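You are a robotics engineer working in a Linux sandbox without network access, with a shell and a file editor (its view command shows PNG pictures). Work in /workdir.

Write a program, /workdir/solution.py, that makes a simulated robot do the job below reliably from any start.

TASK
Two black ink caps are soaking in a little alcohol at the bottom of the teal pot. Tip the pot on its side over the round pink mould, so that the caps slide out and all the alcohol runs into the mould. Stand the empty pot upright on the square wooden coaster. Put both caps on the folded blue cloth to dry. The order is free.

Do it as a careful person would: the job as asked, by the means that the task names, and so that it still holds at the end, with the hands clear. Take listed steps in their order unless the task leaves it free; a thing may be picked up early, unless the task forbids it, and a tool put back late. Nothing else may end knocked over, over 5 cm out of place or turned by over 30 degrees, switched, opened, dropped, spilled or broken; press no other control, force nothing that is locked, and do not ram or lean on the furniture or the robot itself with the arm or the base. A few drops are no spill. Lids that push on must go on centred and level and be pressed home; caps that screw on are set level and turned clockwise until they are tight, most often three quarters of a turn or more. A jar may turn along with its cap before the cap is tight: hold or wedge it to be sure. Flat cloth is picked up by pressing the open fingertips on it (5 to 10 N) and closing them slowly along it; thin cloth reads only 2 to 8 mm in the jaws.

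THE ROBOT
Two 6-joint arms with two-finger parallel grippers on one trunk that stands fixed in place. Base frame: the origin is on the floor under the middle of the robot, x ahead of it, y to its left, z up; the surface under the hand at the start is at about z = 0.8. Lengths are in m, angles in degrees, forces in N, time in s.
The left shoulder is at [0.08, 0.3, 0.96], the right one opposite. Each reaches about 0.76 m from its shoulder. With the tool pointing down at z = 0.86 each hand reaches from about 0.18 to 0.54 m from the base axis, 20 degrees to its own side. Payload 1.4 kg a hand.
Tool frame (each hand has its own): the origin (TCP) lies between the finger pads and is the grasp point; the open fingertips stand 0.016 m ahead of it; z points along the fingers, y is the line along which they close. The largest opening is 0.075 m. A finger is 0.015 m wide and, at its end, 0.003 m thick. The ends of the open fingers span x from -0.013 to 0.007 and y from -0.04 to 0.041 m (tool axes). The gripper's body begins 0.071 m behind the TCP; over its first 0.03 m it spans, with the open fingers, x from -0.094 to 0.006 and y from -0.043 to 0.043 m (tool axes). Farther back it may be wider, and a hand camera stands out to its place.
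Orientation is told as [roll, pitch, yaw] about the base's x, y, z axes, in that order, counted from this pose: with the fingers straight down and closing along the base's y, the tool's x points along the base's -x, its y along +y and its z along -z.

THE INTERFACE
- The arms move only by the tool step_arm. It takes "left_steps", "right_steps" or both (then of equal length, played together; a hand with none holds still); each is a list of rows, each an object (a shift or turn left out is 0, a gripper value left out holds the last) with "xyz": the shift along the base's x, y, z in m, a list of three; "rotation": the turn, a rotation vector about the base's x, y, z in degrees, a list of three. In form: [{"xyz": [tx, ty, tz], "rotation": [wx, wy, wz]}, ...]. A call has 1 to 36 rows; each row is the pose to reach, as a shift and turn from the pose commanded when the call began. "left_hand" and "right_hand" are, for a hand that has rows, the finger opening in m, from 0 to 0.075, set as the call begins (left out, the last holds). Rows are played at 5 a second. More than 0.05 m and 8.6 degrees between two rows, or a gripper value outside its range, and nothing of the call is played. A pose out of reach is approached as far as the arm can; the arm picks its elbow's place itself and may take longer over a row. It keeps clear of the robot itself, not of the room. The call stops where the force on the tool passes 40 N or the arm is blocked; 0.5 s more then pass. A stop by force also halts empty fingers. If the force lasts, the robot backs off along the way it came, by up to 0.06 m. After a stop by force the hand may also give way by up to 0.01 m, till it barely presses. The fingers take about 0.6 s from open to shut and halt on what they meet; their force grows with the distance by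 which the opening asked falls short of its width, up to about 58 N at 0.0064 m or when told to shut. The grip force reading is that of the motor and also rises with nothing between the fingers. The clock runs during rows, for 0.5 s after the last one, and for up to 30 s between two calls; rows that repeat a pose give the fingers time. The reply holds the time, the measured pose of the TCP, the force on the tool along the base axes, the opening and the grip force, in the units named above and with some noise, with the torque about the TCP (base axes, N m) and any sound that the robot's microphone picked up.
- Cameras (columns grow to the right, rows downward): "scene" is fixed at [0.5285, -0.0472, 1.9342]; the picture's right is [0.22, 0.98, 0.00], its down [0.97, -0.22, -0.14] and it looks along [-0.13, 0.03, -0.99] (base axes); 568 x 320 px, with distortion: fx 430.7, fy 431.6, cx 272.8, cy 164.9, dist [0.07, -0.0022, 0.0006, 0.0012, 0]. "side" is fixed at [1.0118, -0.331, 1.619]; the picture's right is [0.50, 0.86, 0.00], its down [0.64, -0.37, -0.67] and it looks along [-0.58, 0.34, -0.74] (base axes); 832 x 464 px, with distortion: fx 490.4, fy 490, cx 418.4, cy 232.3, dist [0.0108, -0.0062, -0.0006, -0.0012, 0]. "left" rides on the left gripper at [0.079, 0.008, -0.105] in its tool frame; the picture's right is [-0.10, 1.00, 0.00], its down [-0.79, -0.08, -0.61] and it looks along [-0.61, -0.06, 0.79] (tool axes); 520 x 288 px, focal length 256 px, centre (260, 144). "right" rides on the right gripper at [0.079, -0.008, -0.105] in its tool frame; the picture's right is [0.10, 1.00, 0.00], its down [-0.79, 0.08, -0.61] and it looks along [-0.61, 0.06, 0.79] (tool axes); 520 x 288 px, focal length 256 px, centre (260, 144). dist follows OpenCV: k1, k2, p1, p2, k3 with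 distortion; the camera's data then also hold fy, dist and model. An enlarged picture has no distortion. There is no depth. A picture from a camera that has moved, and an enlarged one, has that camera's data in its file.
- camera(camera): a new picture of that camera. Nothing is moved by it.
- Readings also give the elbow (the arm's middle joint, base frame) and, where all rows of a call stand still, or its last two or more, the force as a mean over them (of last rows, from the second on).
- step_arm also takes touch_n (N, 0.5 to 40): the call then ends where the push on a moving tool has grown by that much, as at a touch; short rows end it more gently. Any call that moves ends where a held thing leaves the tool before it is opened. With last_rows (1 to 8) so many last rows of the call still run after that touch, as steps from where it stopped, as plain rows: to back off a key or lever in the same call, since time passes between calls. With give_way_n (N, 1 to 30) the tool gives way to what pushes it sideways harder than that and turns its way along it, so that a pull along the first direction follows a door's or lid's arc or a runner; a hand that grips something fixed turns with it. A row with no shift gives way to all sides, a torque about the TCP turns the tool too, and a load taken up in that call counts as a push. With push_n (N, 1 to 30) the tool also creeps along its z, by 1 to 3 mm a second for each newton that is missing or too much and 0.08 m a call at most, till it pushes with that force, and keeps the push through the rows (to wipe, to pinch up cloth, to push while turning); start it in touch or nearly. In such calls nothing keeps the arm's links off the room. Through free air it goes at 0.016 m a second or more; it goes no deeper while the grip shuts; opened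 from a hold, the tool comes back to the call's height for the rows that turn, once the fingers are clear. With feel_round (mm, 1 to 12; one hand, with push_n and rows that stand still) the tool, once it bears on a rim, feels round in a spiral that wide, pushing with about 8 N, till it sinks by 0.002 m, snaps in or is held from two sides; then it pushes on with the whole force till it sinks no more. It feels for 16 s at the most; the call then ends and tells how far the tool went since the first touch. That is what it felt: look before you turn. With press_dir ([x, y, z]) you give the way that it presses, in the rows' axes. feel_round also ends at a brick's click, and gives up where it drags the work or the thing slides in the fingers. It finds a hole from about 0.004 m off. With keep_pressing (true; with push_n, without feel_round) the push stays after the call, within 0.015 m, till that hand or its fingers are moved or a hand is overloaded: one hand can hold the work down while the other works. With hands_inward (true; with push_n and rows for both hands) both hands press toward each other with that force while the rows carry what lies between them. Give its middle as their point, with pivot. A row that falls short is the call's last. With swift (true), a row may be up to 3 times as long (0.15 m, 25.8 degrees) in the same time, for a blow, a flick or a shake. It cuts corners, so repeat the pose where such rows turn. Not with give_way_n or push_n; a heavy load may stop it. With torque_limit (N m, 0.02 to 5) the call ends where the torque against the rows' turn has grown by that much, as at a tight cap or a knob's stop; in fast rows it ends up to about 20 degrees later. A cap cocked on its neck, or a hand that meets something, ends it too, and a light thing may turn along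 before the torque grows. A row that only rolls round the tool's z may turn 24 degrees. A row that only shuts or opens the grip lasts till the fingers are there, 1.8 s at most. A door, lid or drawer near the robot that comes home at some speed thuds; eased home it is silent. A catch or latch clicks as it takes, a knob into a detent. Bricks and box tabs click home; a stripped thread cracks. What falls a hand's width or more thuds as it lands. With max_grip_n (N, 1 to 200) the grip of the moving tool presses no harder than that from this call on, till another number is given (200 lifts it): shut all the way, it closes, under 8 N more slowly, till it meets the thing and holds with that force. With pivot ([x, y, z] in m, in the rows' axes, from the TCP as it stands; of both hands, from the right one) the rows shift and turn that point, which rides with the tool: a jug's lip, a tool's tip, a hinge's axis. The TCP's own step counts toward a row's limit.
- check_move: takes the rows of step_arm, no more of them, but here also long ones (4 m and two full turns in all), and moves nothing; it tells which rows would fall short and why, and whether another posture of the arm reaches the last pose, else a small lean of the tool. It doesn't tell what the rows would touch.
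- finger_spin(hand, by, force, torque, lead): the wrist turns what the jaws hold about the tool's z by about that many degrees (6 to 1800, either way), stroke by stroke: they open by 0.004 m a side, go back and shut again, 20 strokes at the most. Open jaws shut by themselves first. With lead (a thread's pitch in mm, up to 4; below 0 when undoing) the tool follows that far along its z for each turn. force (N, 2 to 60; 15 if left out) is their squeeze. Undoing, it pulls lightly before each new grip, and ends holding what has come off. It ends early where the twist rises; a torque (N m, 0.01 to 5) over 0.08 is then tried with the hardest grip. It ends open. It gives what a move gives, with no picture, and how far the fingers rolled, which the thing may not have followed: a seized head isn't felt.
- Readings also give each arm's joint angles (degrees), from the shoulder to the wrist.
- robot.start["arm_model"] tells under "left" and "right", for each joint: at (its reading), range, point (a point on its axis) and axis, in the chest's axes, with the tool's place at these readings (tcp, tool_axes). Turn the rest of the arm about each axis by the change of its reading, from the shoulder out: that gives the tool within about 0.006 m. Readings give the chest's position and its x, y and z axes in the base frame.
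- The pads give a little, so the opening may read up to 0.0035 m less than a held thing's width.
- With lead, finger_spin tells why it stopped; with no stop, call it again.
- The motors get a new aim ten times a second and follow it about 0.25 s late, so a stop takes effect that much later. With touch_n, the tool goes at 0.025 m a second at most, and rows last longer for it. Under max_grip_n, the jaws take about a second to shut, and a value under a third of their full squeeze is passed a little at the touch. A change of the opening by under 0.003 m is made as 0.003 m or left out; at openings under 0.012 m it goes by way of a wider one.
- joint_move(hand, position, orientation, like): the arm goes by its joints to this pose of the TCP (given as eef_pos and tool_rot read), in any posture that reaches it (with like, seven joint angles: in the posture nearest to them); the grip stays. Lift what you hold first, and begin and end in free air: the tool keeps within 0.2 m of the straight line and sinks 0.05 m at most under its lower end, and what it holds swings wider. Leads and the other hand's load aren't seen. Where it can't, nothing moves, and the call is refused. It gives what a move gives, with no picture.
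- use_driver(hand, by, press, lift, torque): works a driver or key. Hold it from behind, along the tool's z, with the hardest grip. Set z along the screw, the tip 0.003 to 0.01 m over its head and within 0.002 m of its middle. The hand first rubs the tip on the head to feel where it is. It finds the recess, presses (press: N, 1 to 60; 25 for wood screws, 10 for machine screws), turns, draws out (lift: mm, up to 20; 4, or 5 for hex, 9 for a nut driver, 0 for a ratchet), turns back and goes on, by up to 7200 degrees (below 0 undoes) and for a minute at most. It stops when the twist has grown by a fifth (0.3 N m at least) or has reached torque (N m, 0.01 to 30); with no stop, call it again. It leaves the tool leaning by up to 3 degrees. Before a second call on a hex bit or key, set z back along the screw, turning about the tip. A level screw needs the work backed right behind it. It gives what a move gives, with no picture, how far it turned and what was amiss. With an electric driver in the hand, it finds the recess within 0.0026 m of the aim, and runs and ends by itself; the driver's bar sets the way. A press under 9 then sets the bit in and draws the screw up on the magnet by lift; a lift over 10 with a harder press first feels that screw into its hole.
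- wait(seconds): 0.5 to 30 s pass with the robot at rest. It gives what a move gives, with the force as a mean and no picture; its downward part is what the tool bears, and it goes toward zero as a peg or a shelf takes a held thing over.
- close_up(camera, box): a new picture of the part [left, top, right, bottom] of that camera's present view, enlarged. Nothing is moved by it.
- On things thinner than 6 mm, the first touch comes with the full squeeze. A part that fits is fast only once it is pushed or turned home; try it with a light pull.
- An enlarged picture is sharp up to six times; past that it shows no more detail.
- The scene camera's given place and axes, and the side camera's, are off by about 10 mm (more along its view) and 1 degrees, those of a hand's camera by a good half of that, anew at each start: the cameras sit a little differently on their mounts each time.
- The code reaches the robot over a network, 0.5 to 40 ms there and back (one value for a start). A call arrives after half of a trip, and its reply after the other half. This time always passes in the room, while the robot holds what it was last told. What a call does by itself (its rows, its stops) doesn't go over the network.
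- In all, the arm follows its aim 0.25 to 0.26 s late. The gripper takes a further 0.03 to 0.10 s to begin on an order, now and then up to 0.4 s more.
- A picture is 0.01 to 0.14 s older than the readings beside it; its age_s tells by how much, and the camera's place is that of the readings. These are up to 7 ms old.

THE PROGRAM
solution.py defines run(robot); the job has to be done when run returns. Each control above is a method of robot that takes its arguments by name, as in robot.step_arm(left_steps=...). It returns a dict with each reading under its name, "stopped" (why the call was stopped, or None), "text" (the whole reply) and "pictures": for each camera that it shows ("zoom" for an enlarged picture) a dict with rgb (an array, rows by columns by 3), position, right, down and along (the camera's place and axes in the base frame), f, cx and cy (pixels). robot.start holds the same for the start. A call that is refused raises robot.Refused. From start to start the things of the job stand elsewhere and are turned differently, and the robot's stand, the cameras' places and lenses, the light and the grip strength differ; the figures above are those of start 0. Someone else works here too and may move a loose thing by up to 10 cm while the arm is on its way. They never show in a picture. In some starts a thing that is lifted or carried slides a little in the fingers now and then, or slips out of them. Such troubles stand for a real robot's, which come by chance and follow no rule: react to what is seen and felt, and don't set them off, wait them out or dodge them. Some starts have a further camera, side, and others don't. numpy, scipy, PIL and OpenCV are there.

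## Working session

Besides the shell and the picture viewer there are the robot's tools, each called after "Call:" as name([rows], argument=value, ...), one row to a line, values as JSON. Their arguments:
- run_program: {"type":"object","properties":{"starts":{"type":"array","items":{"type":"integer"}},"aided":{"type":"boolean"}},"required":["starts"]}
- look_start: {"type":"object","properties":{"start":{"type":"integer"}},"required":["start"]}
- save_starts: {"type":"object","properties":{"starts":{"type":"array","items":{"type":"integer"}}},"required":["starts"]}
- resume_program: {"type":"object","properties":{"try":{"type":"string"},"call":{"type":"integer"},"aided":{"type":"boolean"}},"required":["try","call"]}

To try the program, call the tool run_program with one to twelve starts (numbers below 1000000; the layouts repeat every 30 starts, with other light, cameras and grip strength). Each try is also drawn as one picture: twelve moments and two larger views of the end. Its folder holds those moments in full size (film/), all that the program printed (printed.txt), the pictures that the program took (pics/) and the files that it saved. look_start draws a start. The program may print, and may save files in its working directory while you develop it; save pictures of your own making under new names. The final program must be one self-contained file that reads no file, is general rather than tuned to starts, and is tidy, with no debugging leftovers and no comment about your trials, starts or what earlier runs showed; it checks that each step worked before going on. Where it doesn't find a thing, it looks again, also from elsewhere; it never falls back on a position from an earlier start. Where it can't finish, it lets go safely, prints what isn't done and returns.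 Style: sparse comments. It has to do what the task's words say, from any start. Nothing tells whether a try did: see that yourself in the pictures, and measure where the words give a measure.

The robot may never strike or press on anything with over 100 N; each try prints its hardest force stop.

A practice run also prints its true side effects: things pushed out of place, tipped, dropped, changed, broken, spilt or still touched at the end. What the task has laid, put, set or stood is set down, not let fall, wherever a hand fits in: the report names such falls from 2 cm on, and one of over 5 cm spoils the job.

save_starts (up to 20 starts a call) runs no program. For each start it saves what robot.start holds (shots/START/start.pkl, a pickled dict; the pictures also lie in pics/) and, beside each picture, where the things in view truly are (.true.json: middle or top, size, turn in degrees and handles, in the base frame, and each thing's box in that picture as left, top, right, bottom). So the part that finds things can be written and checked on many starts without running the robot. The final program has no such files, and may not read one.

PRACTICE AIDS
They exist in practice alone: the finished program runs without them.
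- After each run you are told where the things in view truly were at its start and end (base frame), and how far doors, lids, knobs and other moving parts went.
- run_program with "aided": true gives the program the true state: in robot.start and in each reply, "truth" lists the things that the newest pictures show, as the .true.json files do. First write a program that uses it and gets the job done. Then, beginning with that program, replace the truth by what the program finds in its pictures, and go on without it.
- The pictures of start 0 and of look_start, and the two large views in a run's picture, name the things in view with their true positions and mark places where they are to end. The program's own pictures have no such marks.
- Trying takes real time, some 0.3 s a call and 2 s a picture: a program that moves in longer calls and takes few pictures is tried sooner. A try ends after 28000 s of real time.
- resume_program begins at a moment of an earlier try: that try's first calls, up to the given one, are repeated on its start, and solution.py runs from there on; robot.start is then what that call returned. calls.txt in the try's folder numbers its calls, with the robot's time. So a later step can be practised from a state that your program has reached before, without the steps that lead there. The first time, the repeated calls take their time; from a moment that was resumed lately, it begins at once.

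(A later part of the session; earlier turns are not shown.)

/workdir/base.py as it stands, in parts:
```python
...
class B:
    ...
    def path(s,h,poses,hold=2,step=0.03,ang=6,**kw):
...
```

View /workdir/pics/a.png

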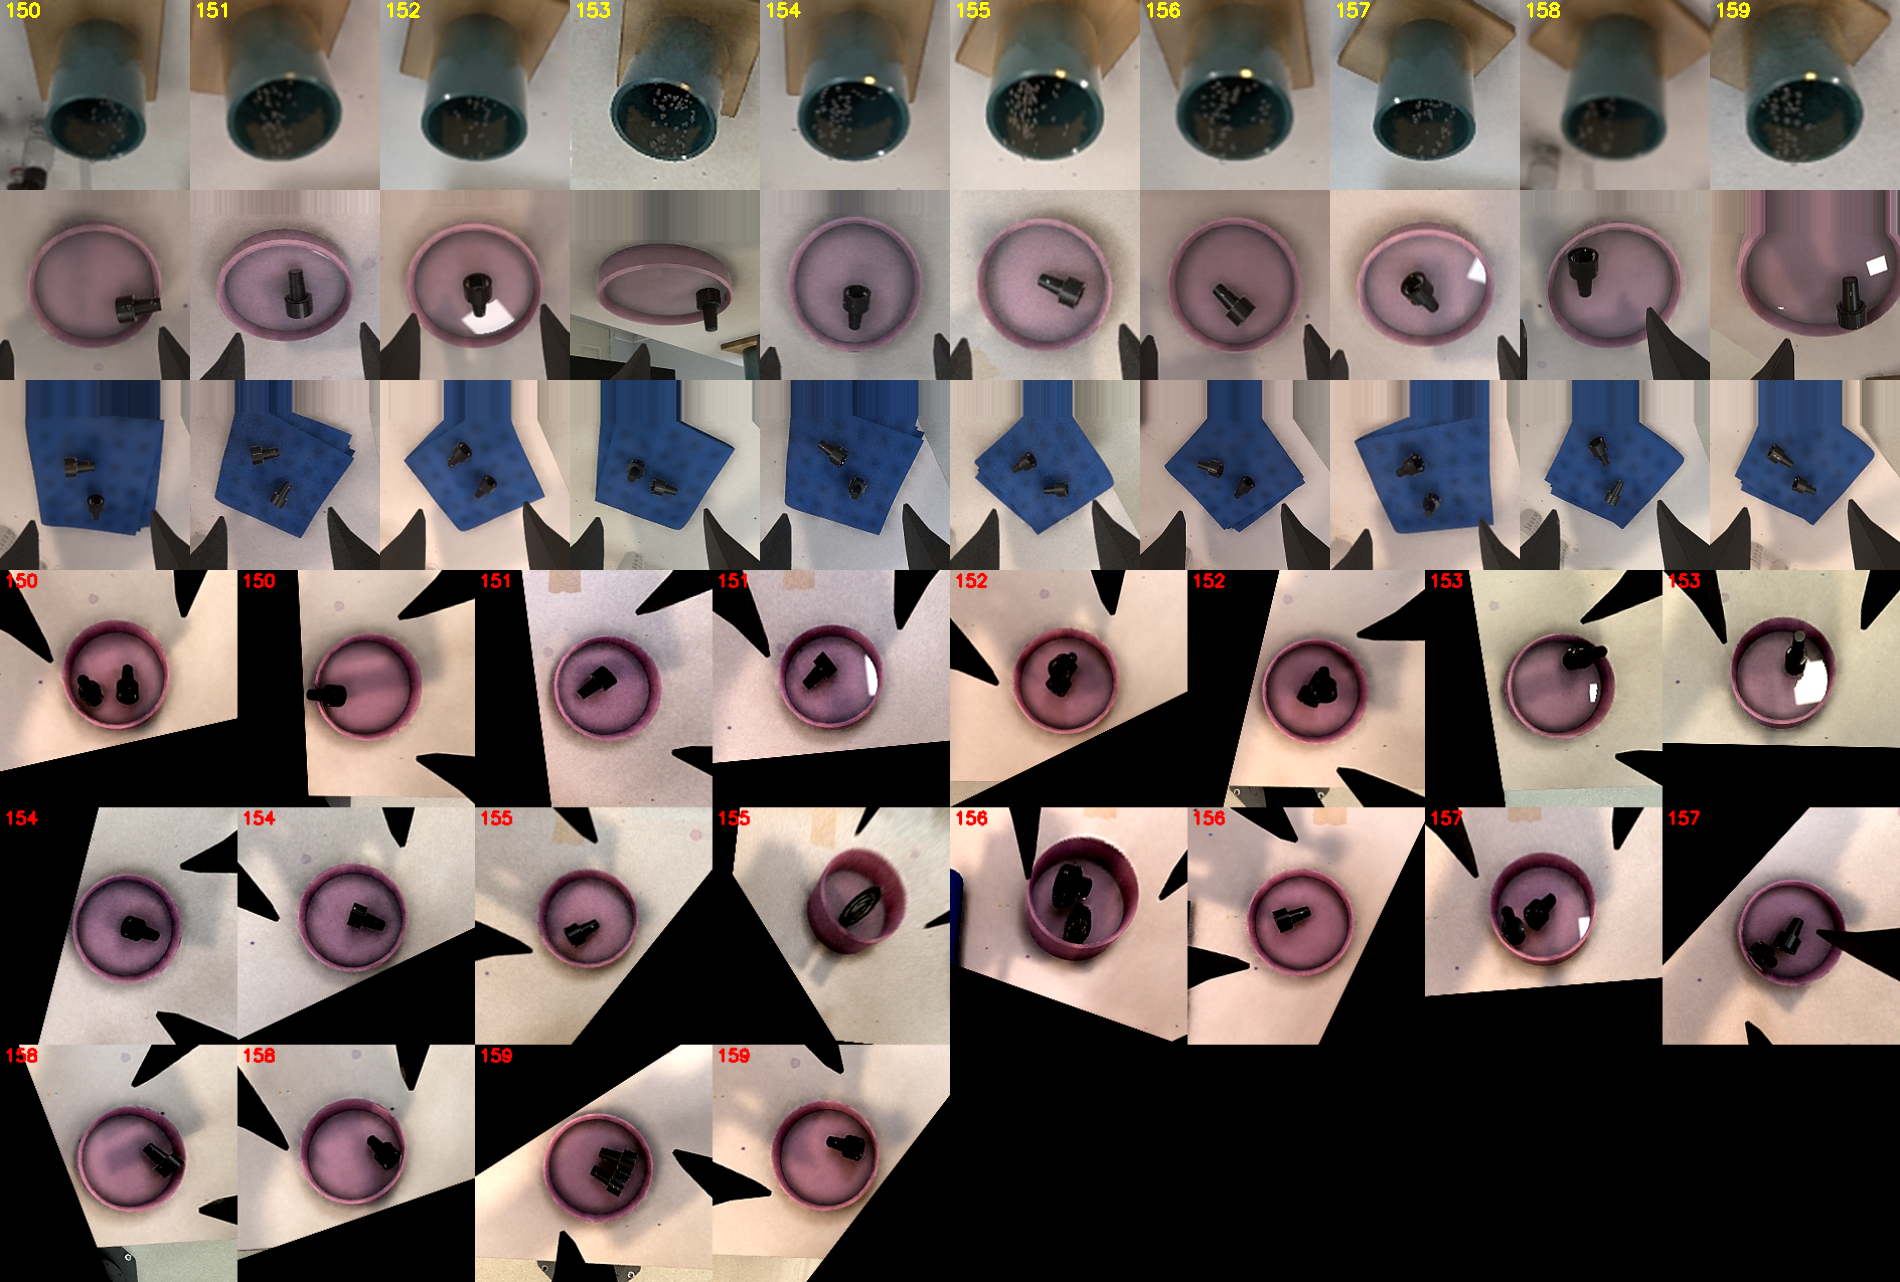

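View /workdir/runs/040_start154/film.png

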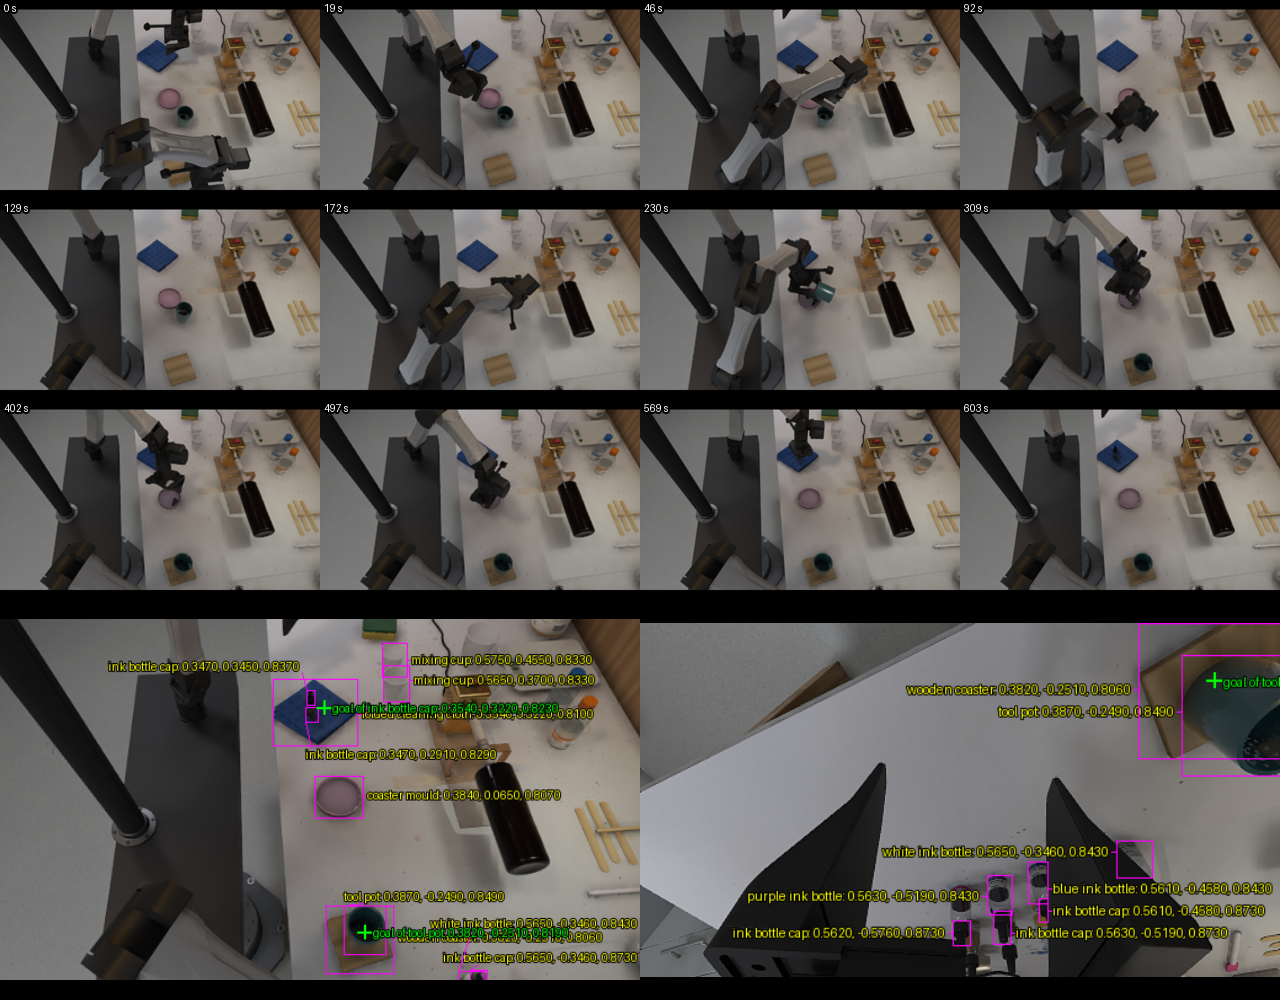

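Call:
run_program(starts=[160,161,162,163,164,165,166,167,168,169])

```text
start 160: the program ran to its end; ended at 455 s after 219 calls; force stops 0; side effects: none; picture: runs/044_start160/film.png
truly, at the start (base frame, m): tool pot middle [0.43, -0.1, 0.837], turned -90.0 degrees; coaster mould middle [0.414, 0.043, 0.807], turned -176.0 degrees; wooden coaster middle [0.436, -0.278, 0.806], turned -41.0 degrees; ink bottle cap middle [0.43, -0.113, 0.821], turned -90.0 degrees; folded cleaning cloth middle [0.406, 0.297, 0.81], turned -159.0 degrees; ink bottle cap middle [0.43, -0.087, 0.821], turned -90.0 degrees; mixing cup middle [0.565, 0.32, 0.833], turned -94.0 degrees; ink bottle cap middle [0.565, -0.396, 0.873], turned -86.0 degrees; white ink bottle middle [0.565, -0.396, 0.843], turned -86.0 degrees; mixing cup middle [0.575, 0.405, 0.833], turned -108.0 degrees; ink bottle cap middle [0.561, -0.451, 0.873], turned -71.0 degrees; teal ink bottle middle [0.561, -0.451, 0.843], turned -71.0 degrees; ink bottle cap middle [0.561, -0.508, 0.873], turned -70.0 degrees; blue ink bottle middle [0.561, -0.508, 0.843], turned -70.0 degrees; red ink bottle middle [0.647, -0.423, 0.843], turned -89.0 degrees; ink bottle cap middle [0.646, -0.479, 0.873], turned -69.0 degrees
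truly, at the end (base frame, m): tool pot middle [0.419, -0.04, 0.844], turned -98.0 degrees; coaster mould middle [0.413, 0.049, 0.807], turned -176.0 degrees; wooden coaster middle [0.436, -0.278, 0.806], turned -41.0 degrees; ink bottle cap middle [0.423, -0.054, 0.823], turned -103.0 degrees; folded cleaning cloth middle [0.406, 0.297, 0.81], turned -159.0 degrees; ink bottle cap middle [0.42, -0.033, 0.828], turned -107.0 degrees; ink bottle cap middle [0.561, -0.451, 0.873], turned -71.0 degrees; ink bottle cap middle [0.561, -0.508, 0.873], turned -70.0 degrees; ink bottle cap middle [0.565, -0.396, 0.873], turned -86.0 degrees; mixing cup middle [0.575, 0.405, 0.833], turned -108.0 degrees; teal ink bottle middle [0.561, -0.451, 0.843], turned -71.0 degrees; blue ink bottle middle [0.561, -0.508, 0.843], turned -70.0 degrees; ink bottle cap middle [0.563, -0.569, 0.873], turned -89.0 degrees; mixing cup middle [0.565, 0.32, 0.833], turned -94.0 degrees; white ink bottle middle [0.565, -0.396, 0.843], turned -86.0 degrees; sponge middle [0.57, 0.56, 0.816]
truly, parts that move: drive socket turns from 0 (shut) to 360 (open) degrees: 0 at the start, 0 to 0 on the way, 0 at the end; turner switch turns from -12 (shut) to 12 (open) degrees: -12 at the start, -12 to -12 on the way, -12 at the end
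Setback: something slipped out of the right hand.
Setback: the pot is not where it was.
Setback: the pot is not where it was.
Setback: the pot is not where it was.
Setback: the pot is not where it was.
Setback: the pot is not where it was.
Setback: the pot is not where it was.
Setback: the pot is not where it was.
Setback: the pot is not where it was.
Setback: the pot is not where it was.
Not done: the pot is not emptied; the pot is not on the coaster; not both caps are on the cloth.

start 161: the program ran to its end; ended at 622 s after 369 calls; force stops 0; side effects: none; picture: runs/044_start161/film.png
truly, at the start (base frame, m): tool pot middle [0.48, -0.05, 0.837], turned -90.0 degrees; coaster mould middle [0.41, 0.111, 0.807], turned 32.0 degrees; wooden coaster middle [0.417, -0.174, 0.806], turned -110.0 degrees; ink bottle cap middle [0.48, -0.063, 0.821], turned -90.0 degrees; folded cleaning cloth middle [0.426, 0.317, 0.81], turned -168.0 degrees; ink bottle cap middle [0.48, -0.037, 0.821], turned -90.0 degrees; ink bottle cap middle [0.615, -0.346, 0.873], turned -86.0 degrees; white ink bottle middle [0.615, -0.346, 0.843], turned -86.0 degrees; ink bottle cap middle [0.611, -0.401, 0.873], turned -71.0 degrees; mixing cup middle [0.615, 0.37, 0.833], turned -94.0 degrees; teal ink bottle middle [0.611, -0.401, 0.843], turned -71.0 degrees; ink bottle cap middle [0.611, -0.458, 0.873], turned -70.0 degrees; blue ink bottle middle [0.611, -0.458, 0.843], turned -70.0 degrees; mixing cup middle [0.625, 0.455, 0.833], turned -108.0 degrees; ink bottle cap middle [0.613, -0.519, 0.873], turned -89.0 degrees; purple ink bottle middle [0.613, -0.519, 0.843], turned -89.0 degrees
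truly, at the end (base frame, m): tool pot middle [0.427, -0.173, 0.849], turned -72.0 degrees; coaster mould middle [0.41, 0.112, 0.807], turned 32.0 degrees; wooden coaster middle [0.417, -0.174, 0.806], turned -110.0 degrees; ink bottle cap middle [0.423, 0.282, 0.829], turned 177.0 degrees; folded cleaning cloth middle [0.426, 0.317, 0.81], turned -168.0 degrees; ink bottle cap middle [0.418, 0.34, 0.829], turned 45.0 degrees; ink bottle cap middle [0.611, -0.458, 0.873], turned -70.0 degrees; ink bottle cap middle [0.611, -0.401, 0.873], turned -71.0 degrees; ink bottle cap middle [0.613, -0.519, 0.873], turned -89.0 degrees; blue ink bottle middle [0.611, -0.458, 0.843], turned -70.0 degrees; ink bottle cap middle [0.615, -0.346, 0.873], turned -86.0 degrees; teal ink bottle middle [0.611, -0.401, 0.843], turned -71.0 degrees; purple ink bottle middle [0.613, -0.519, 0.843], turned -89.0 degrees; ink bottle cap middle [0.612, -0.576, 0.873], turned -106.0 degrees; white ink bottle middle [0.615, -0.346, 0.843], turned -86.0 degrees; mixing cup middle [0.615, 0.37, 0.833], turned -94.0 degrees
truly, parts that move: drive socket turns from 0 (shut) to 360 (open) degrees: 0 at the start, 0 to 0 on the way, 0 at the end; turner switch turns from -12 (shut) to 12 (open) degrees: -12 at the start, -12 to -12 on the way, -12 at the end
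Setback: something slipped out of the right hand.
Setback: something slipped out of the left hand.
Done.

start 162: the program ran to its end; ended at 557 s after 334 calls; force stops 0; side effects: none; picture: runs/044_start162/film.png
truly, at the start (base frame, m): tool pot middle [0.53, -0.05, 0.837], turned -90.0 degrees; coaster mould middle [0.556, 0.093, 0.807], turned -8.0 degrees; wooden coaster middle [0.52, -0.182, 0.806], turned -86.0 degrees; folded cleaning cloth middle [0.477, 0.307, 0.81], turned 162.0 degrees; ink bottle cap middle [0.53, -0.037, 0.821], turned -90.0 degrees; ink bottle cap middle [0.665, -0.346, 0.873], turned -86.0 degrees; white ink bottle middle [0.665, -0.346, 0.843], turned -86.0 degrees; ink bottle cap middle [0.661, -0.401, 0.873], turned -71.0 degrees; mixing cup middle [0.665, 0.37, 0.833], turned -94.0 degrees; teal ink bottle middle [0.661, -0.401, 0.843], turned -71.0 degrees; ink bottle cap middle [0.661, -0.458, 0.873], turned -70.0 degrees; blue ink bottle middle [0.661, -0.458, 0.843], turned -70.0 degrees; mixing cup middle [0.675, 0.455, 0.833], turned -108.0 degrees; ink bottle cap middle [0.663, -0.519, 0.873], turned -89.0 degrees; purple ink bottle middle [0.663, -0.519, 0.843], turned -89.0 degrees; red ink bottle middle [0.747, -0.373, 0.843], turned -89.0 degrees
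truly, at the end (base frame, m): tool pot middle [0.522, -0.177, 0.849], turned -108.0 degrees; coaster mould middle [0.557, 0.093, 0.807], turned -8.0 degrees; wooden coaster middle [0.52, -0.182, 0.806], turned -86.0 degrees; ink bottle cap middle [0.473, 0.326, 0.829], turned 72.0 degrees; folded cleaning cloth middle [0.477, 0.307, 0.81], turned 162.0 degrees; ink bottle cap middle [0.489, 0.27, 0.829], turned 39.0 degrees; mixing cup middle [0.665, 0.37, 0.833], turned -94.0 degrees; ink bottle cap middle [0.661, -0.458, 0.873], turned -70.0 degrees; mixing cup middle [0.675, 0.455, 0.833], turned -108.0 degrees; ink bottle cap middle [0.661, -0.401, 0.873], turned -71.0 degrees; ink bottle cap middle [0.663, -0.519, 0.873], turned -89.0 degrees; blue ink bottle middle [0.661, -0.458, 0.843], turned -70.0 degrees; teal ink bottle middle [0.661, -0.401, 0.843], turned -71.0 degrees; ink bottle cap middle [0.665, -0.346, 0.873], turned -86.0 degrees; ink bottle cap middle [0.662, -0.576, 0.873], turned -106.0 degrees; purple ink bottle middle [0.663, -0.519, 0.843], turned -89.0 degrees
truly, parts that move: drive socket turns from 0 (shut) to 360 (open) degrees: 0 at the start, 0 to 0 on the way, 0 at the end; turner switch turns from -12 (shut) to 12 (open) degrees: -12 at the start, -12 to -12 on the way, -12 at the end
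Setback: the fingers did not get a good hold of the cap.
Done.

start 163: the program ran to its end; ended at 429 s after 263 calls; force stops 0; side effects: none; picture: runs/044_start163/film.png
truly, at the start (base frame, m): tool pot middle [0.53, -0.1, 0.837], turned -90.0 degrees; coaster mould middle [0.526, 0.003, 0.807], turned 90.0 degrees; wooden coaster middle [0.505, -0.306, 0.806], turned -37.0 degrees; folded cleaning cloth middle [0.444, 0.228, 0.81], turned -113.0 degrees; ink bottle cap middle [0.53, -0.087, 0.821], turned -90.0 degrees; mixing cup middle [0.665, 0.32, 0.833], turned -94.0 degrees; ink bottle cap middle [0.665, -0.396, 0.873], turned -86.0 degrees; white ink bottle middle [0.665, -0.396, 0.843], turned -86.0 degrees; ink bottle cap middle [0.661, -0.451, 0.873], turned -71.0 degrees; mixing cup middle [0.675, 0.405, 0.833], turned -108.0 degrees; teal ink bottle middle [0.661, -0.451, 0.843], turned -71.0 degrees; ink bottle cap middle [0.661, -0.508, 0.873], turned -70.0 degrees; blue ink bottle middle [0.661, -0.508, 0.843], turned -70.0 degrees; red ink bottle middle [0.747, -0.423, 0.843], turned -89.0 degrees; ink bottle cap middle [0.663, -0.569, 0.873], turned -89.0 degrees; purple ink bottle middle [0.663, -0.569, 0.843], turned -89.0 degrees
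truly, at the end (base frame, m): tool pot middle [0.509, -0.304, 0.849], turned -107.0 degrees; coaster mould middle [0.526, 0.003, 0.807], turned 90.0 degrees; wooden coaster middle [0.505, -0.306, 0.806], turned -37.0 degrees; ink bottle cap middle [0.428, 0.252, 0.829], turned 168.0 degrees; folded cleaning cloth middle [0.444, 0.228, 0.81], turned -113.0 degrees; ink bottle cap middle [0.45, 0.194, 0.829], turned 119.0 degrees; ink bottle cap middle [0.661, -0.451, 0.873], turned -71.0 degrees; ink bottle cap middle [0.661, -0.508, 0.873], turned -70.0 degrees; ink bottle cap middle [0.665, -0.396, 0.873], turned -86.0 degrees; teal ink bottle middle [0.661, -0.451, 0.843], turned -71.0 degrees; blue ink bottle middle [0.661, -0.508, 0.843], turned -70.0 degrees; white ink bottle middle [0.665, -0.396, 0.843], turned -86.0 degrees; ink bottle cap middle [0.663, -0.569, 0.873], turned -89.0 degrees; mixing cup middle [0.675, 0.405, 0.833], turned -108.0 degrees; purple ink bottle middle [0.663, -0.569, 0.843], turned -89.0 degrees; ink bottle cap middle [0.662, -0.626, 0.873], turned -106.0 degrees
truly, parts that move: drive socket turns from 0 (shut) to 360 (open) degrees: 0 at the start, 0 to 0 on the way, 0 at the end; turner switch turns from -12 (shut) to 12 (open) degrees: -12 at the start, -12 to -12 on the way, -12 at the end
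Done.

start 164: the program ran to its end; ended at 411 s after 264 calls; force stops 0; side effects: none; picture: runs/044_start164/film.png
truly, at the start (base frame, m): tool pot middle [0.48, -0.05, 0.837], turned -90.0 degrees; coaster mould middle [0.46, 0.089, 0.807], turned -178.0 degrees; wooden coaster middle [0.48, -0.283, 0.806], turned 81.0 degrees; ink bottle cap middle [0.48, -0.063, 0.821], turned -90.0 degrees; folded cleaning cloth middle [0.433, 0.317, 0.81], turned -67.0 degrees; ink bottle cap middle [0.615, -0.346, 0.873], turned -86.0 degrees; white ink bottle middle [0.615, -0.346, 0.843], turned -86.0 degrees; mixing cup middle [0.615, 0.37, 0.833], turned -94.0 degrees; ink bottle cap middle [0.611, -0.401, 0.873], turned -71.0 degrees; teal ink bottle middle [0.611, -0.401, 0.843], turned -71.0 degrees; ink bottle cap middle [0.611, -0.458, 0.873], turned -70.0 degrees; blue ink bottle middle [0.611, -0.458, 0.843], turned -70.0 degrees; mixing cup middle [0.625, 0.455, 0.833], turned -108.0 degrees; ink bottle cap middle [0.613, -0.519, 0.873], turned -89.0 degrees; red ink bottle middle [0.697, -0.373, 0.843], turned -89.0 degrees; purple ink bottle middle [0.613, -0.519, 0.843], turned -89.0 degrees
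truly, at the end (base frame, m): tool pot middle [0.485, -0.279, 0.849], turned -123.0 degrees; coaster mould middle [0.46, 0.089, 0.807], turned -178.0 degrees; wooden coaster middle [0.48, -0.283, 0.806], turned 81.0 degrees; ink bottle cap middle [0.432, 0.338, 0.837], turned 134.0 degrees; folded cleaning cloth middle [0.433, 0.317, 0.81], turned -68.0 degrees; ink bottle cap middle [0.437, 0.283, 0.829], turned 90.0 degrees; ink bottle cap middle [0.611, -0.458, 0.873], turned -70.0 degrees; ink bottle cap middle [0.611, -0.401, 0.873], turned -71.0 degrees; ink bottle cap middle [0.613, -0.519, 0.873], turned -89.0 degrees; blue ink bottle middle [0.611, -0.458, 0.843], turned -70.0 degrees; ink bottle cap middle [0.615, -0.346, 0.873], turned -86.0 degrees; teal ink bottle middle [0.611, -0.401, 0.843], turned -71.0 degrees; ink bottle cap middle [0.612, -0.576, 0.873], turned -106.0 degrees; purple ink bottle middle [0.613, -0.519, 0.843], turned -89.0 degrees; white ink bottle middle [0.615, -0.346, 0.843], turned -86.0 degrees; mixing cup middle [0.615, 0.37, 0.833], turned -94.0 degrees
truly, parts that move: drive socket turns from 0 (shut) to 360 (open) degrees: 0 at the start, 0 to 0 on the way, 0 at the end; turner switch turns from -12 (shut) to 12 (open) degrees: -12 at the start, -12 to -12 on the way, -12 at the end
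Done.

start 165: the program ran to its end; ended at 401 s after 254 calls; force stops 0; side effects: none; picture: runs/044_start165/film.png
truly, at the start (base frame, m): tool pot middle [0.53, -0.05, 0.837], turned -90.0 degrees; coaster mould middle [0.433, 0.079, 0.807], turned 86.0 degrees; wooden coaster middle [0.495, -0.264, 0.806], turned 165.0 degrees; ink bottle cap middle [0.53, -0.063, 0.821], turned -90.0 degrees; folded cleaning cloth middle [0.429, 0.283, 0.81], turned -90.0 degrees; ink bottle cap middle [0.53, -0.037, 0.821], turned -90.0 degrees; ink bottle cap middle [0.665, -0.346, 0.873], turned -86.0 degrees; white ink bottle middle [0.665, -0.346, 0.843], turned -86.0 degrees; mixing cup middle [0.665, 0.37, 0.833], turned -94.0 degrees; ink bottle cap middle [0.661, -0.401, 0.873], turned -71.0 degrees; teal ink bottle middle [0.661, -0.401, 0.843], turned -71.0 degrees; ink bottle cap middle [0.661, -0.458, 0.873], turned -70.0 degrees; blue ink bottle middle [0.661, -0.458, 0.843], turned -70.0 degrees; ink bottle cap middle [0.663, -0.519, 0.873], turned -89.0 degrees; purple ink bottle middle [0.663, -0.519, 0.843], turned -89.0 degrees; red ink bottle middle [0.747, -0.373, 0.843], turned -89.0 degrees
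truly, at the end (base frame, m): tool pot middle [0.502, -0.262, 0.849], turned -117.0 degrees; coaster mould middle [0.433, 0.079, 0.807], turned 86.0 degrees; wooden coaster middle [0.495, -0.264, 0.806], turned 165.0 degrees; ink bottle cap middle [0.429, 0.248, 0.829], turned 133.0 degrees; folded cleaning cloth middle [0.429, 0.283, 0.81], turned -90.0 degrees; ink bottle cap middle [0.438, 0.305, 0.837], turned 115.0 degrees; ink bottle cap middle [0.661, -0.458, 0.873], turned -70.0 degrees; ink bottle cap middle [0.661, -0.401, 0.873], turned -71.0 degrees; ink bottle cap middle [0.663, -0.519, 0.873], turned -89.0 degrees; blue ink bottle middle [0.661, -0.458, 0.843], turned -70.0 degrees; teal ink bottle middle [0.661, -0.401, 0.843], turned -71.0 degrees; ink bottle cap middle [0.665, -0.346, 0.873], turned -86.0 degrees; mixing cup middle [0.665, 0.37, 0.833], turned -94.0 degrees; mixing cup middle [0.675, 0.455, 0.833], turned -108.0 degrees; ink bottle cap middle [0.662, -0.576, 0.873], turned -106.0 degrees; purple ink bottle middle [0.663, -0.519, 0.843], turned -89.0 degrees
truly, parts that move: drive socket turns from 0 (shut) to 360 (open) degrees: 0 at the start, 0 to 0 on the way, 0 at the end; turner switch turns from -12 (shut) to 12 (open) degrees: -12 at the start, -12 to -12 on the way, -12 at the end
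Done.

start 166: the program ran to its end; ended at 424 s after 268 calls; force stops 0; side effects: none; picture: runs/044_start166/film.png
truly, at the start (base frame, m): tool pot middle [0.43, 0.0, 0.837], turned -90.0 degrees; coaster mould middle [0.42, 0.144, 0.807], turned -104.0 degrees; wooden coaster middle [0.386, -0.186, 0.806], turned -163.0 degrees; ink bottle cap middle [0.43, -0.013, 0.821], turned -90.0 degrees; folded cleaning cloth middle [0.355, 0.366, 0.81], turned -13.0 degrees; ink bottle cap middle [0.43, 0.013, 0.821], turned -90.0 degrees; ink bottle cap middle [0.565, -0.296, 0.873], turned -86.0 degrees; ink bottle cap middle [0.561, -0.351, 0.873], turned -71.0 degrees; white ink bottle middle [0.565, -0.296, 0.843], turned -86.0 degrees; teal ink bottle middle [0.561, -0.351, 0.843], turned -71.0 degrees; ink bottle cap middle [0.561, -0.408, 0.873], turned -70.0 degrees; blue ink bottle middle [0.561, -0.408, 0.843], turned -70.0 degrees; mixing cup middle [0.565, 0.42, 0.833], turned -94.0 degrees; ink bottle cap middle [0.563, -0.469, 0.873], turned -89.0 degrees; purple ink bottle middle [0.563, -0.469, 0.843], turned -89.0 degrees; red ink bottle middle [0.647, -0.323, 0.843], turned -89.0 degrees
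truly, at the end (base frame, m): tool pot middle [0.391, -0.186, 0.849], turned -74.0 degrees; coaster mould middle [0.42, 0.144, 0.807], turned -103.0 degrees; wooden coaster middle [0.386, -0.186, 0.806], turned -163.0 degrees; ink bottle cap middle [0.366, 0.333, 0.829], turned -113.0 degrees; folded cleaning cloth middle [0.355, 0.366, 0.81], turned -13.0 degrees; ink bottle cap middle [0.355, 0.39, 0.829], turned -115.0 degrees; ink bottle cap middle [0.561, -0.408, 0.873], turned -70.0 degrees; ink bottle cap middle [0.563, -0.469, 0.873], turned -89.0 degrees; ink bottle cap middle [0.562, -0.526, 0.873], turned -106.0 degrees; ink bottle cap middle [0.561, -0.351, 0.873], turned -71.0 degrees; blue ink bottle middle [0.561, -0.408, 0.843], turned -70.0 degrees; purple ink bottle middle [0.563, -0.469, 0.843], turned -89.0 degrees; mixing cup middle [0.565, 0.42, 0.833], turned -94.0 degrees; pink ink bottle middle [0.562, -0.526, 0.843], turned -106.0 degrees; teal ink bottle middle [0.561, -0.351, 0.843], turned -71.0 degrees; mixing cup middle [0.575, 0.505, 0.833], turned -108.0 degrees
truly, parts that move: drive socket turns from 0 (shut) to 360 (open) degrees: 0 at the start, 0 to 0 on the way, 0 at the end; turner switch turns from -12 (shut) to 12 (open) degrees: -12 at the start, -12 to -12 on the way, -12 at the end
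Done.

start 167: the program ran to its end; ended at 400 s after 256 calls; force stops 0; side effects: none; picture: runs/044_start167/film.png
truly, at the start (base frame, m): tool pot middle [0.43, -0.1, 0.837], turned -90.0 degrees; coaster mould middle [0.465, 0.012, 0.807], turned 14.0 degrees; wooden coaster middle [0.374, -0.249, 0.806], turned -78.0 degrees; ink bottle cap middle [0.43, -0.113, 0.821], turned -90.0 degrees; folded cleaning cloth middle [0.345, 0.249, 0.81], turned -170.0 degrees; ink bottle cap middle [0.43, -0.087, 0.821], turned -90.0 degrees; mixing cup middle [0.565, 0.32, 0.833], turned -94.0 degrees; ink bottle cap middle [0.565, -0.396, 0.873], turned -86.0 degrees; white ink bottle middle [0.565, -0.396, 0.843], turned -86.0 degrees; mixing cup middle [0.575, 0.405, 0.833], turned -108.0 degrees; ink bottle cap middle [0.561, -0.451, 0.873], turned -71.0 degrees; teal ink bottle middle [0.561, -0.451, 0.843], turned -71.0 degrees; ink bottle cap middle [0.561, -0.508, 0.873], turned -70.0 degrees; blue ink bottle middle [0.561, -0.508, 0.843], turned -70.0 degrees; red ink bottle middle [0.647, -0.423, 0.843], turned -89.0 degrees; ink bottle cap middle [0.646, -0.479, 0.873], turned -69.0 degrees
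truly, at the end (base frame, m): tool pot middle [0.38, -0.245, 0.849], turned -132.0 degrees; coaster mould middle [0.465, 0.012, 0.807], turned 14.0 degrees; wooden coaster middle [0.374, -0.249, 0.806], turned -78.0 degrees; ink bottle cap middle [0.365, 0.226, 0.829], turned -133.0 degrees; folded cleaning cloth middle [0.345, 0.249, 0.81], turned -170.0 degrees; ink bottle cap middle [0.335, 0.274, 0.829], turned 156.0 degrees; ink bottle cap middle [0.561, -0.451, 0.873], turned -71.0 degrees; ink bottle cap middle [0.561, -0.508, 0.873], turned -70.0 degrees; ink bottle cap middle [0.565, -0.396, 0.873], turned -86.0 degrees; teal ink bottle middle [0.561, -0.451, 0.843], turned -71.0 degrees; blue ink bottle middle [0.561, -0.508, 0.843], turned -70.0 degrees; white ink bottle middle [0.565, -0.396, 0.843], turned -86.0 degrees; ink bottle cap middle [0.563, -0.569, 0.873], turned -89.0 degrees; mixing cup middle [0.575, 0.405, 0.833], turned -108.0 degrees; purple ink bottle middle [0.563, -0.569, 0.843], turned -89.0 degrees; ink bottle cap middle [0.562, -0.626, 0.873], turned -106.0 degrees
truly, parts that move: drive socket turns from 0 (shut) to 360 (open) degrees: 0 at the start, 0 to 0 on the way, 0 at the end; turner switch turns from -12 (shut) to 12 (open) degrees: -12 at the start, -12 to -12 on the way, -12 at the end
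Done.

start 168: the program ran to its end; ended at 464 s after 297 calls; force stops 0; side effects: none; picture: runs/044_start168/film.png
truly, at the start (base frame, m): tool pot middle [0.53, -0.05, 0.837], turned -90.0 degrees; coaster mould middle [0.498, 0.069, 0.807], turned 153.0 degrees; wooden coaster middle [0.486, -0.153, 0.806], turned -174.0 degrees; ink bottle cap middle [0.53, -0.063, 0.821], turned -90.0 degrees; folded cleaning cloth middle [0.441, 0.356, 0.81], turned -23.0 degrees; ink bottle cap middle [0.665, -0.346, 0.873], turned -86.0 degrees; white ink bottle middle [0.665, -0.346, 0.843], turned -86.0 degrees; mixing cup middle [0.665, 0.37, 0.833], turned -94.0 degrees; ink bottle cap middle [0.661, -0.401, 0.873], turned -71.0 degrees; teal ink bottle middle [0.661, -0.401, 0.843], turned -71.0 degrees; ink bottle cap middle [0.661, -0.458, 0.873], turned -70.0 degrees; blue ink bottle middle [0.661, -0.458, 0.843], turned -70.0 degrees; mixing cup middle [0.675, 0.455, 0.833], turned -108.0 degrees; ink bottle cap middle [0.663, -0.519, 0.873], turned -89.0 degrees; purple ink bottle middle [0.663, -0.519, 0.843], turned -89.0 degrees; red ink bottle middle [0.747, -0.373, 0.843], turned -89.0 degrees
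truly, at the end (base frame, m): tool pot middle [0.487, -0.152, 0.849], turned -99.0 degrees; coaster mould middle [0.498, 0.07, 0.807], turned 153.0 degrees; wooden coaster middle [0.486, -0.153, 0.806], turned -174.0 degrees; ink bottle cap middle [0.453, 0.324, 0.829], turned -125.0 degrees; folded cleaning cloth middle [0.441, 0.356, 0.81], turned -23.0 degrees; ink bottle cap middle [0.446, 0.376, 0.829], turned -20.0 degrees; mixing cup middle [0.665, 0.37, 0.833], turned -94.0 degrees; mixing cup middle [0.675, 0.455, 0.833], turned -108.0 degrees; ink bottle cap middle [0.661, -0.458, 0.873], turned -70.0 degrees; ink bottle cap middle [0.661, -0.401, 0.873], turned -71.0 degrees; ink bottle cap middle [0.663, -0.519, 0.873], turned -89.0 degrees; blue ink bottle middle [0.661, -0.458, 0.843], turned -70.0 degrees; teal ink bottle middle [0.661, -0.401, 0.843], turned -71.0 degrees; ink bottle cap middle [0.665, -0.346, 0.873], turned -86.0 degrees; ink bottle cap middle [0.662, -0.576, 0.873], turned -106.0 degrees; purple ink bottle middle [0.663, -0.519, 0.843], turned -89.0 degrees
truly, parts that move: drive socket turns from 0 (shut) to 360 (open) degrees: 0 at the start, 0 to 0 on the way, 0 at the end; turner switch turns from -12 (shut) to 12 (open) degrees: -12 at the start, -12 to -12 on the way, -12 at the end
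Done.

start 169: the program ran to its end; ended at 521 s after 324 calls; force stops 0; side effects: none; picture: runs/044_start169/film.png
truly, at the start (base frame, m): tool pot middle [0.48, 0.0, 0.837], turned -90.0 degrees; coaster mould middle [0.489, 0.12, 0.807], turned 25.0 degrees; wooden coaster middle [0.457, -0.126, 0.806], turned -54.0 degrees; ink bottle cap middle [0.48, -0.013, 0.821], turned -90.0 degrees; folded cleaning cloth middle [0.424, 0.326, 0.81], turned 149.0 degrees; ink bottle cap middle [0.48, 0.013, 0.821], turned -90.0 degrees; white ink bottle middle [0.615, -0.296, 0.843], turned -86.0 degrees; teal ink bottle middle [0.611, -0.351, 0.843], turned -71.0 degrees; mixing cup middle [0.615, 0.42, 0.833], turned -94.0 degrees; mixing cup middle [0.625, 0.505, 0.833], turned -108.0 degrees; ink bottle cap middle [0.612, -0.526, 0.873], turned -106.0 degrees; pink ink bottle middle [0.612, -0.526, 0.843], turned -106.0 degrees; drive socket middle [0.75, 0.253, 0.896], turned to 0.0 degrees (shut 0.0, open 360.0); turner switch middle [0.75, 0.304, 0.941], turned to -12.0 degrees (shut -12.0, open 12.0); cup turner middle [0.749, 0.183, 0.869], turned -90.0 degrees; gold ink bottle middle [0.699, -0.547, 0.843], turned -106.0 degrees
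truly, at the end (base frame, m): tool pot middle [0.454, -0.122, 0.849], turned -94.0 degrees; coaster mould middle [0.489, 0.121, 0.807], turned 25.0 degrees; wooden coaster middle [0.457, -0.126, 0.806], turned -54.0 degrees; ink bottle cap middle [0.432, 0.292, 0.829], turned -76.0 degrees; folded cleaning cloth middle [0.424, 0.326, 0.81], turned 149.0 degrees; ink bottle cap middle [0.408, 0.349, 0.829], turned -152.0 degrees; ink bottle cap middle [0.613, -0.469, 0.873], turned -89.0 degrees; ink bottle cap middle [0.612, -0.526, 0.873], turned -106.0 degrees; purple ink bottle middle [0.613, -0.469, 0.843], turned -89.0 degrees; mixing cup middle [0.615, 0.42, 0.833], turned -94.0 degrees; pink ink bottle middle [0.612, -0.526, 0.843], turned -106.0 degrees; mixing cup middle [0.625, 0.505, 0.833], turned -108.0 degrees; ink bottle cap middle [0.615, -0.296, 0.873], turned -86.0 degrees; white ink bottle middle [0.615, -0.296, 0.843], turned -86.0 degrees; sponge middle [0.62, 0.66, 0.816]; green ink bottle middle [0.696, -0.487, 0.843], turned -102.0 degrees
truly, parts that move: drive socket turns from 0 (shut) to 360 (open) degrees: 0 at the start, 0 to 0 on the way, 0 at the end; turner switch turns from -12 (shut) to 12 (open) degrees: -12 at the start, -12 to -12 on the way, -12 at the end
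Done.
```

```bash
cd /workdir; ls runs/044_start160/pics | grep -v json | tr '\n' ' ' | sed 's/.png//g' | cut -c1-900; echo; python3 - <<'E'
import glob,cv2,numpy as np,os
F=[f for f in sorted(glob.glob('runs/044_start160/pics/*_right.png')) if int(os.path.basename(f)[:3])>60][:9]
ims=[]
for f in F:
    im=cv2.imread(f); cv2.putText(im,os.path.basename(f),(4,16),0,.6,(0,255,255),2); ims.append(im)
cv2.imwrite('pics/a.png',np.vstack([np.hstack(ims[i:i+3]) for i in (0,3,6)]))
E
sed -n '1,/^CAP_PARTS/p' src/b_vision2.py
```

```text
000_left 000_right 000_scene 000_side 004_scene 005_side 008_scene 009_side 011_left 014_scene 015_side 017_left 020_scene 021_side 023_left 024_left 028_scene 029_side 031_right 034_scene 035_side 037_right 040_scene 041_side 043_right 044_right 047_scene 048_side 053_right 058_right 063_right 071_right 076_right 088_scene 089_side 091_scene 092_side 097_right 107_scene 108_side 110_scene 111_side 116_right 125_scene 126_side 128_scene 129_side 133_right 143_scene 144_side 146_scene 147_side 151_right 161_scene 162_side 164_scene 165_side 169_right 178_scene 179_side 181_scene 182_side 186_right 195_scene 196_side 198_scene 199_side 203_right 212_scene 213_side 215_scene 216_side 220_right 229_scene 230_side 232_scene 233_side 237_right 246_scene 247_side 



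# A cap is (x, y, z, yaw, tilt): the place of its middle and the way its nozzle points.
CAP_PARTS = [prism(CAP_R, 0, CAP_SKIRT, 14) - UP * CAP_H / 2,
```

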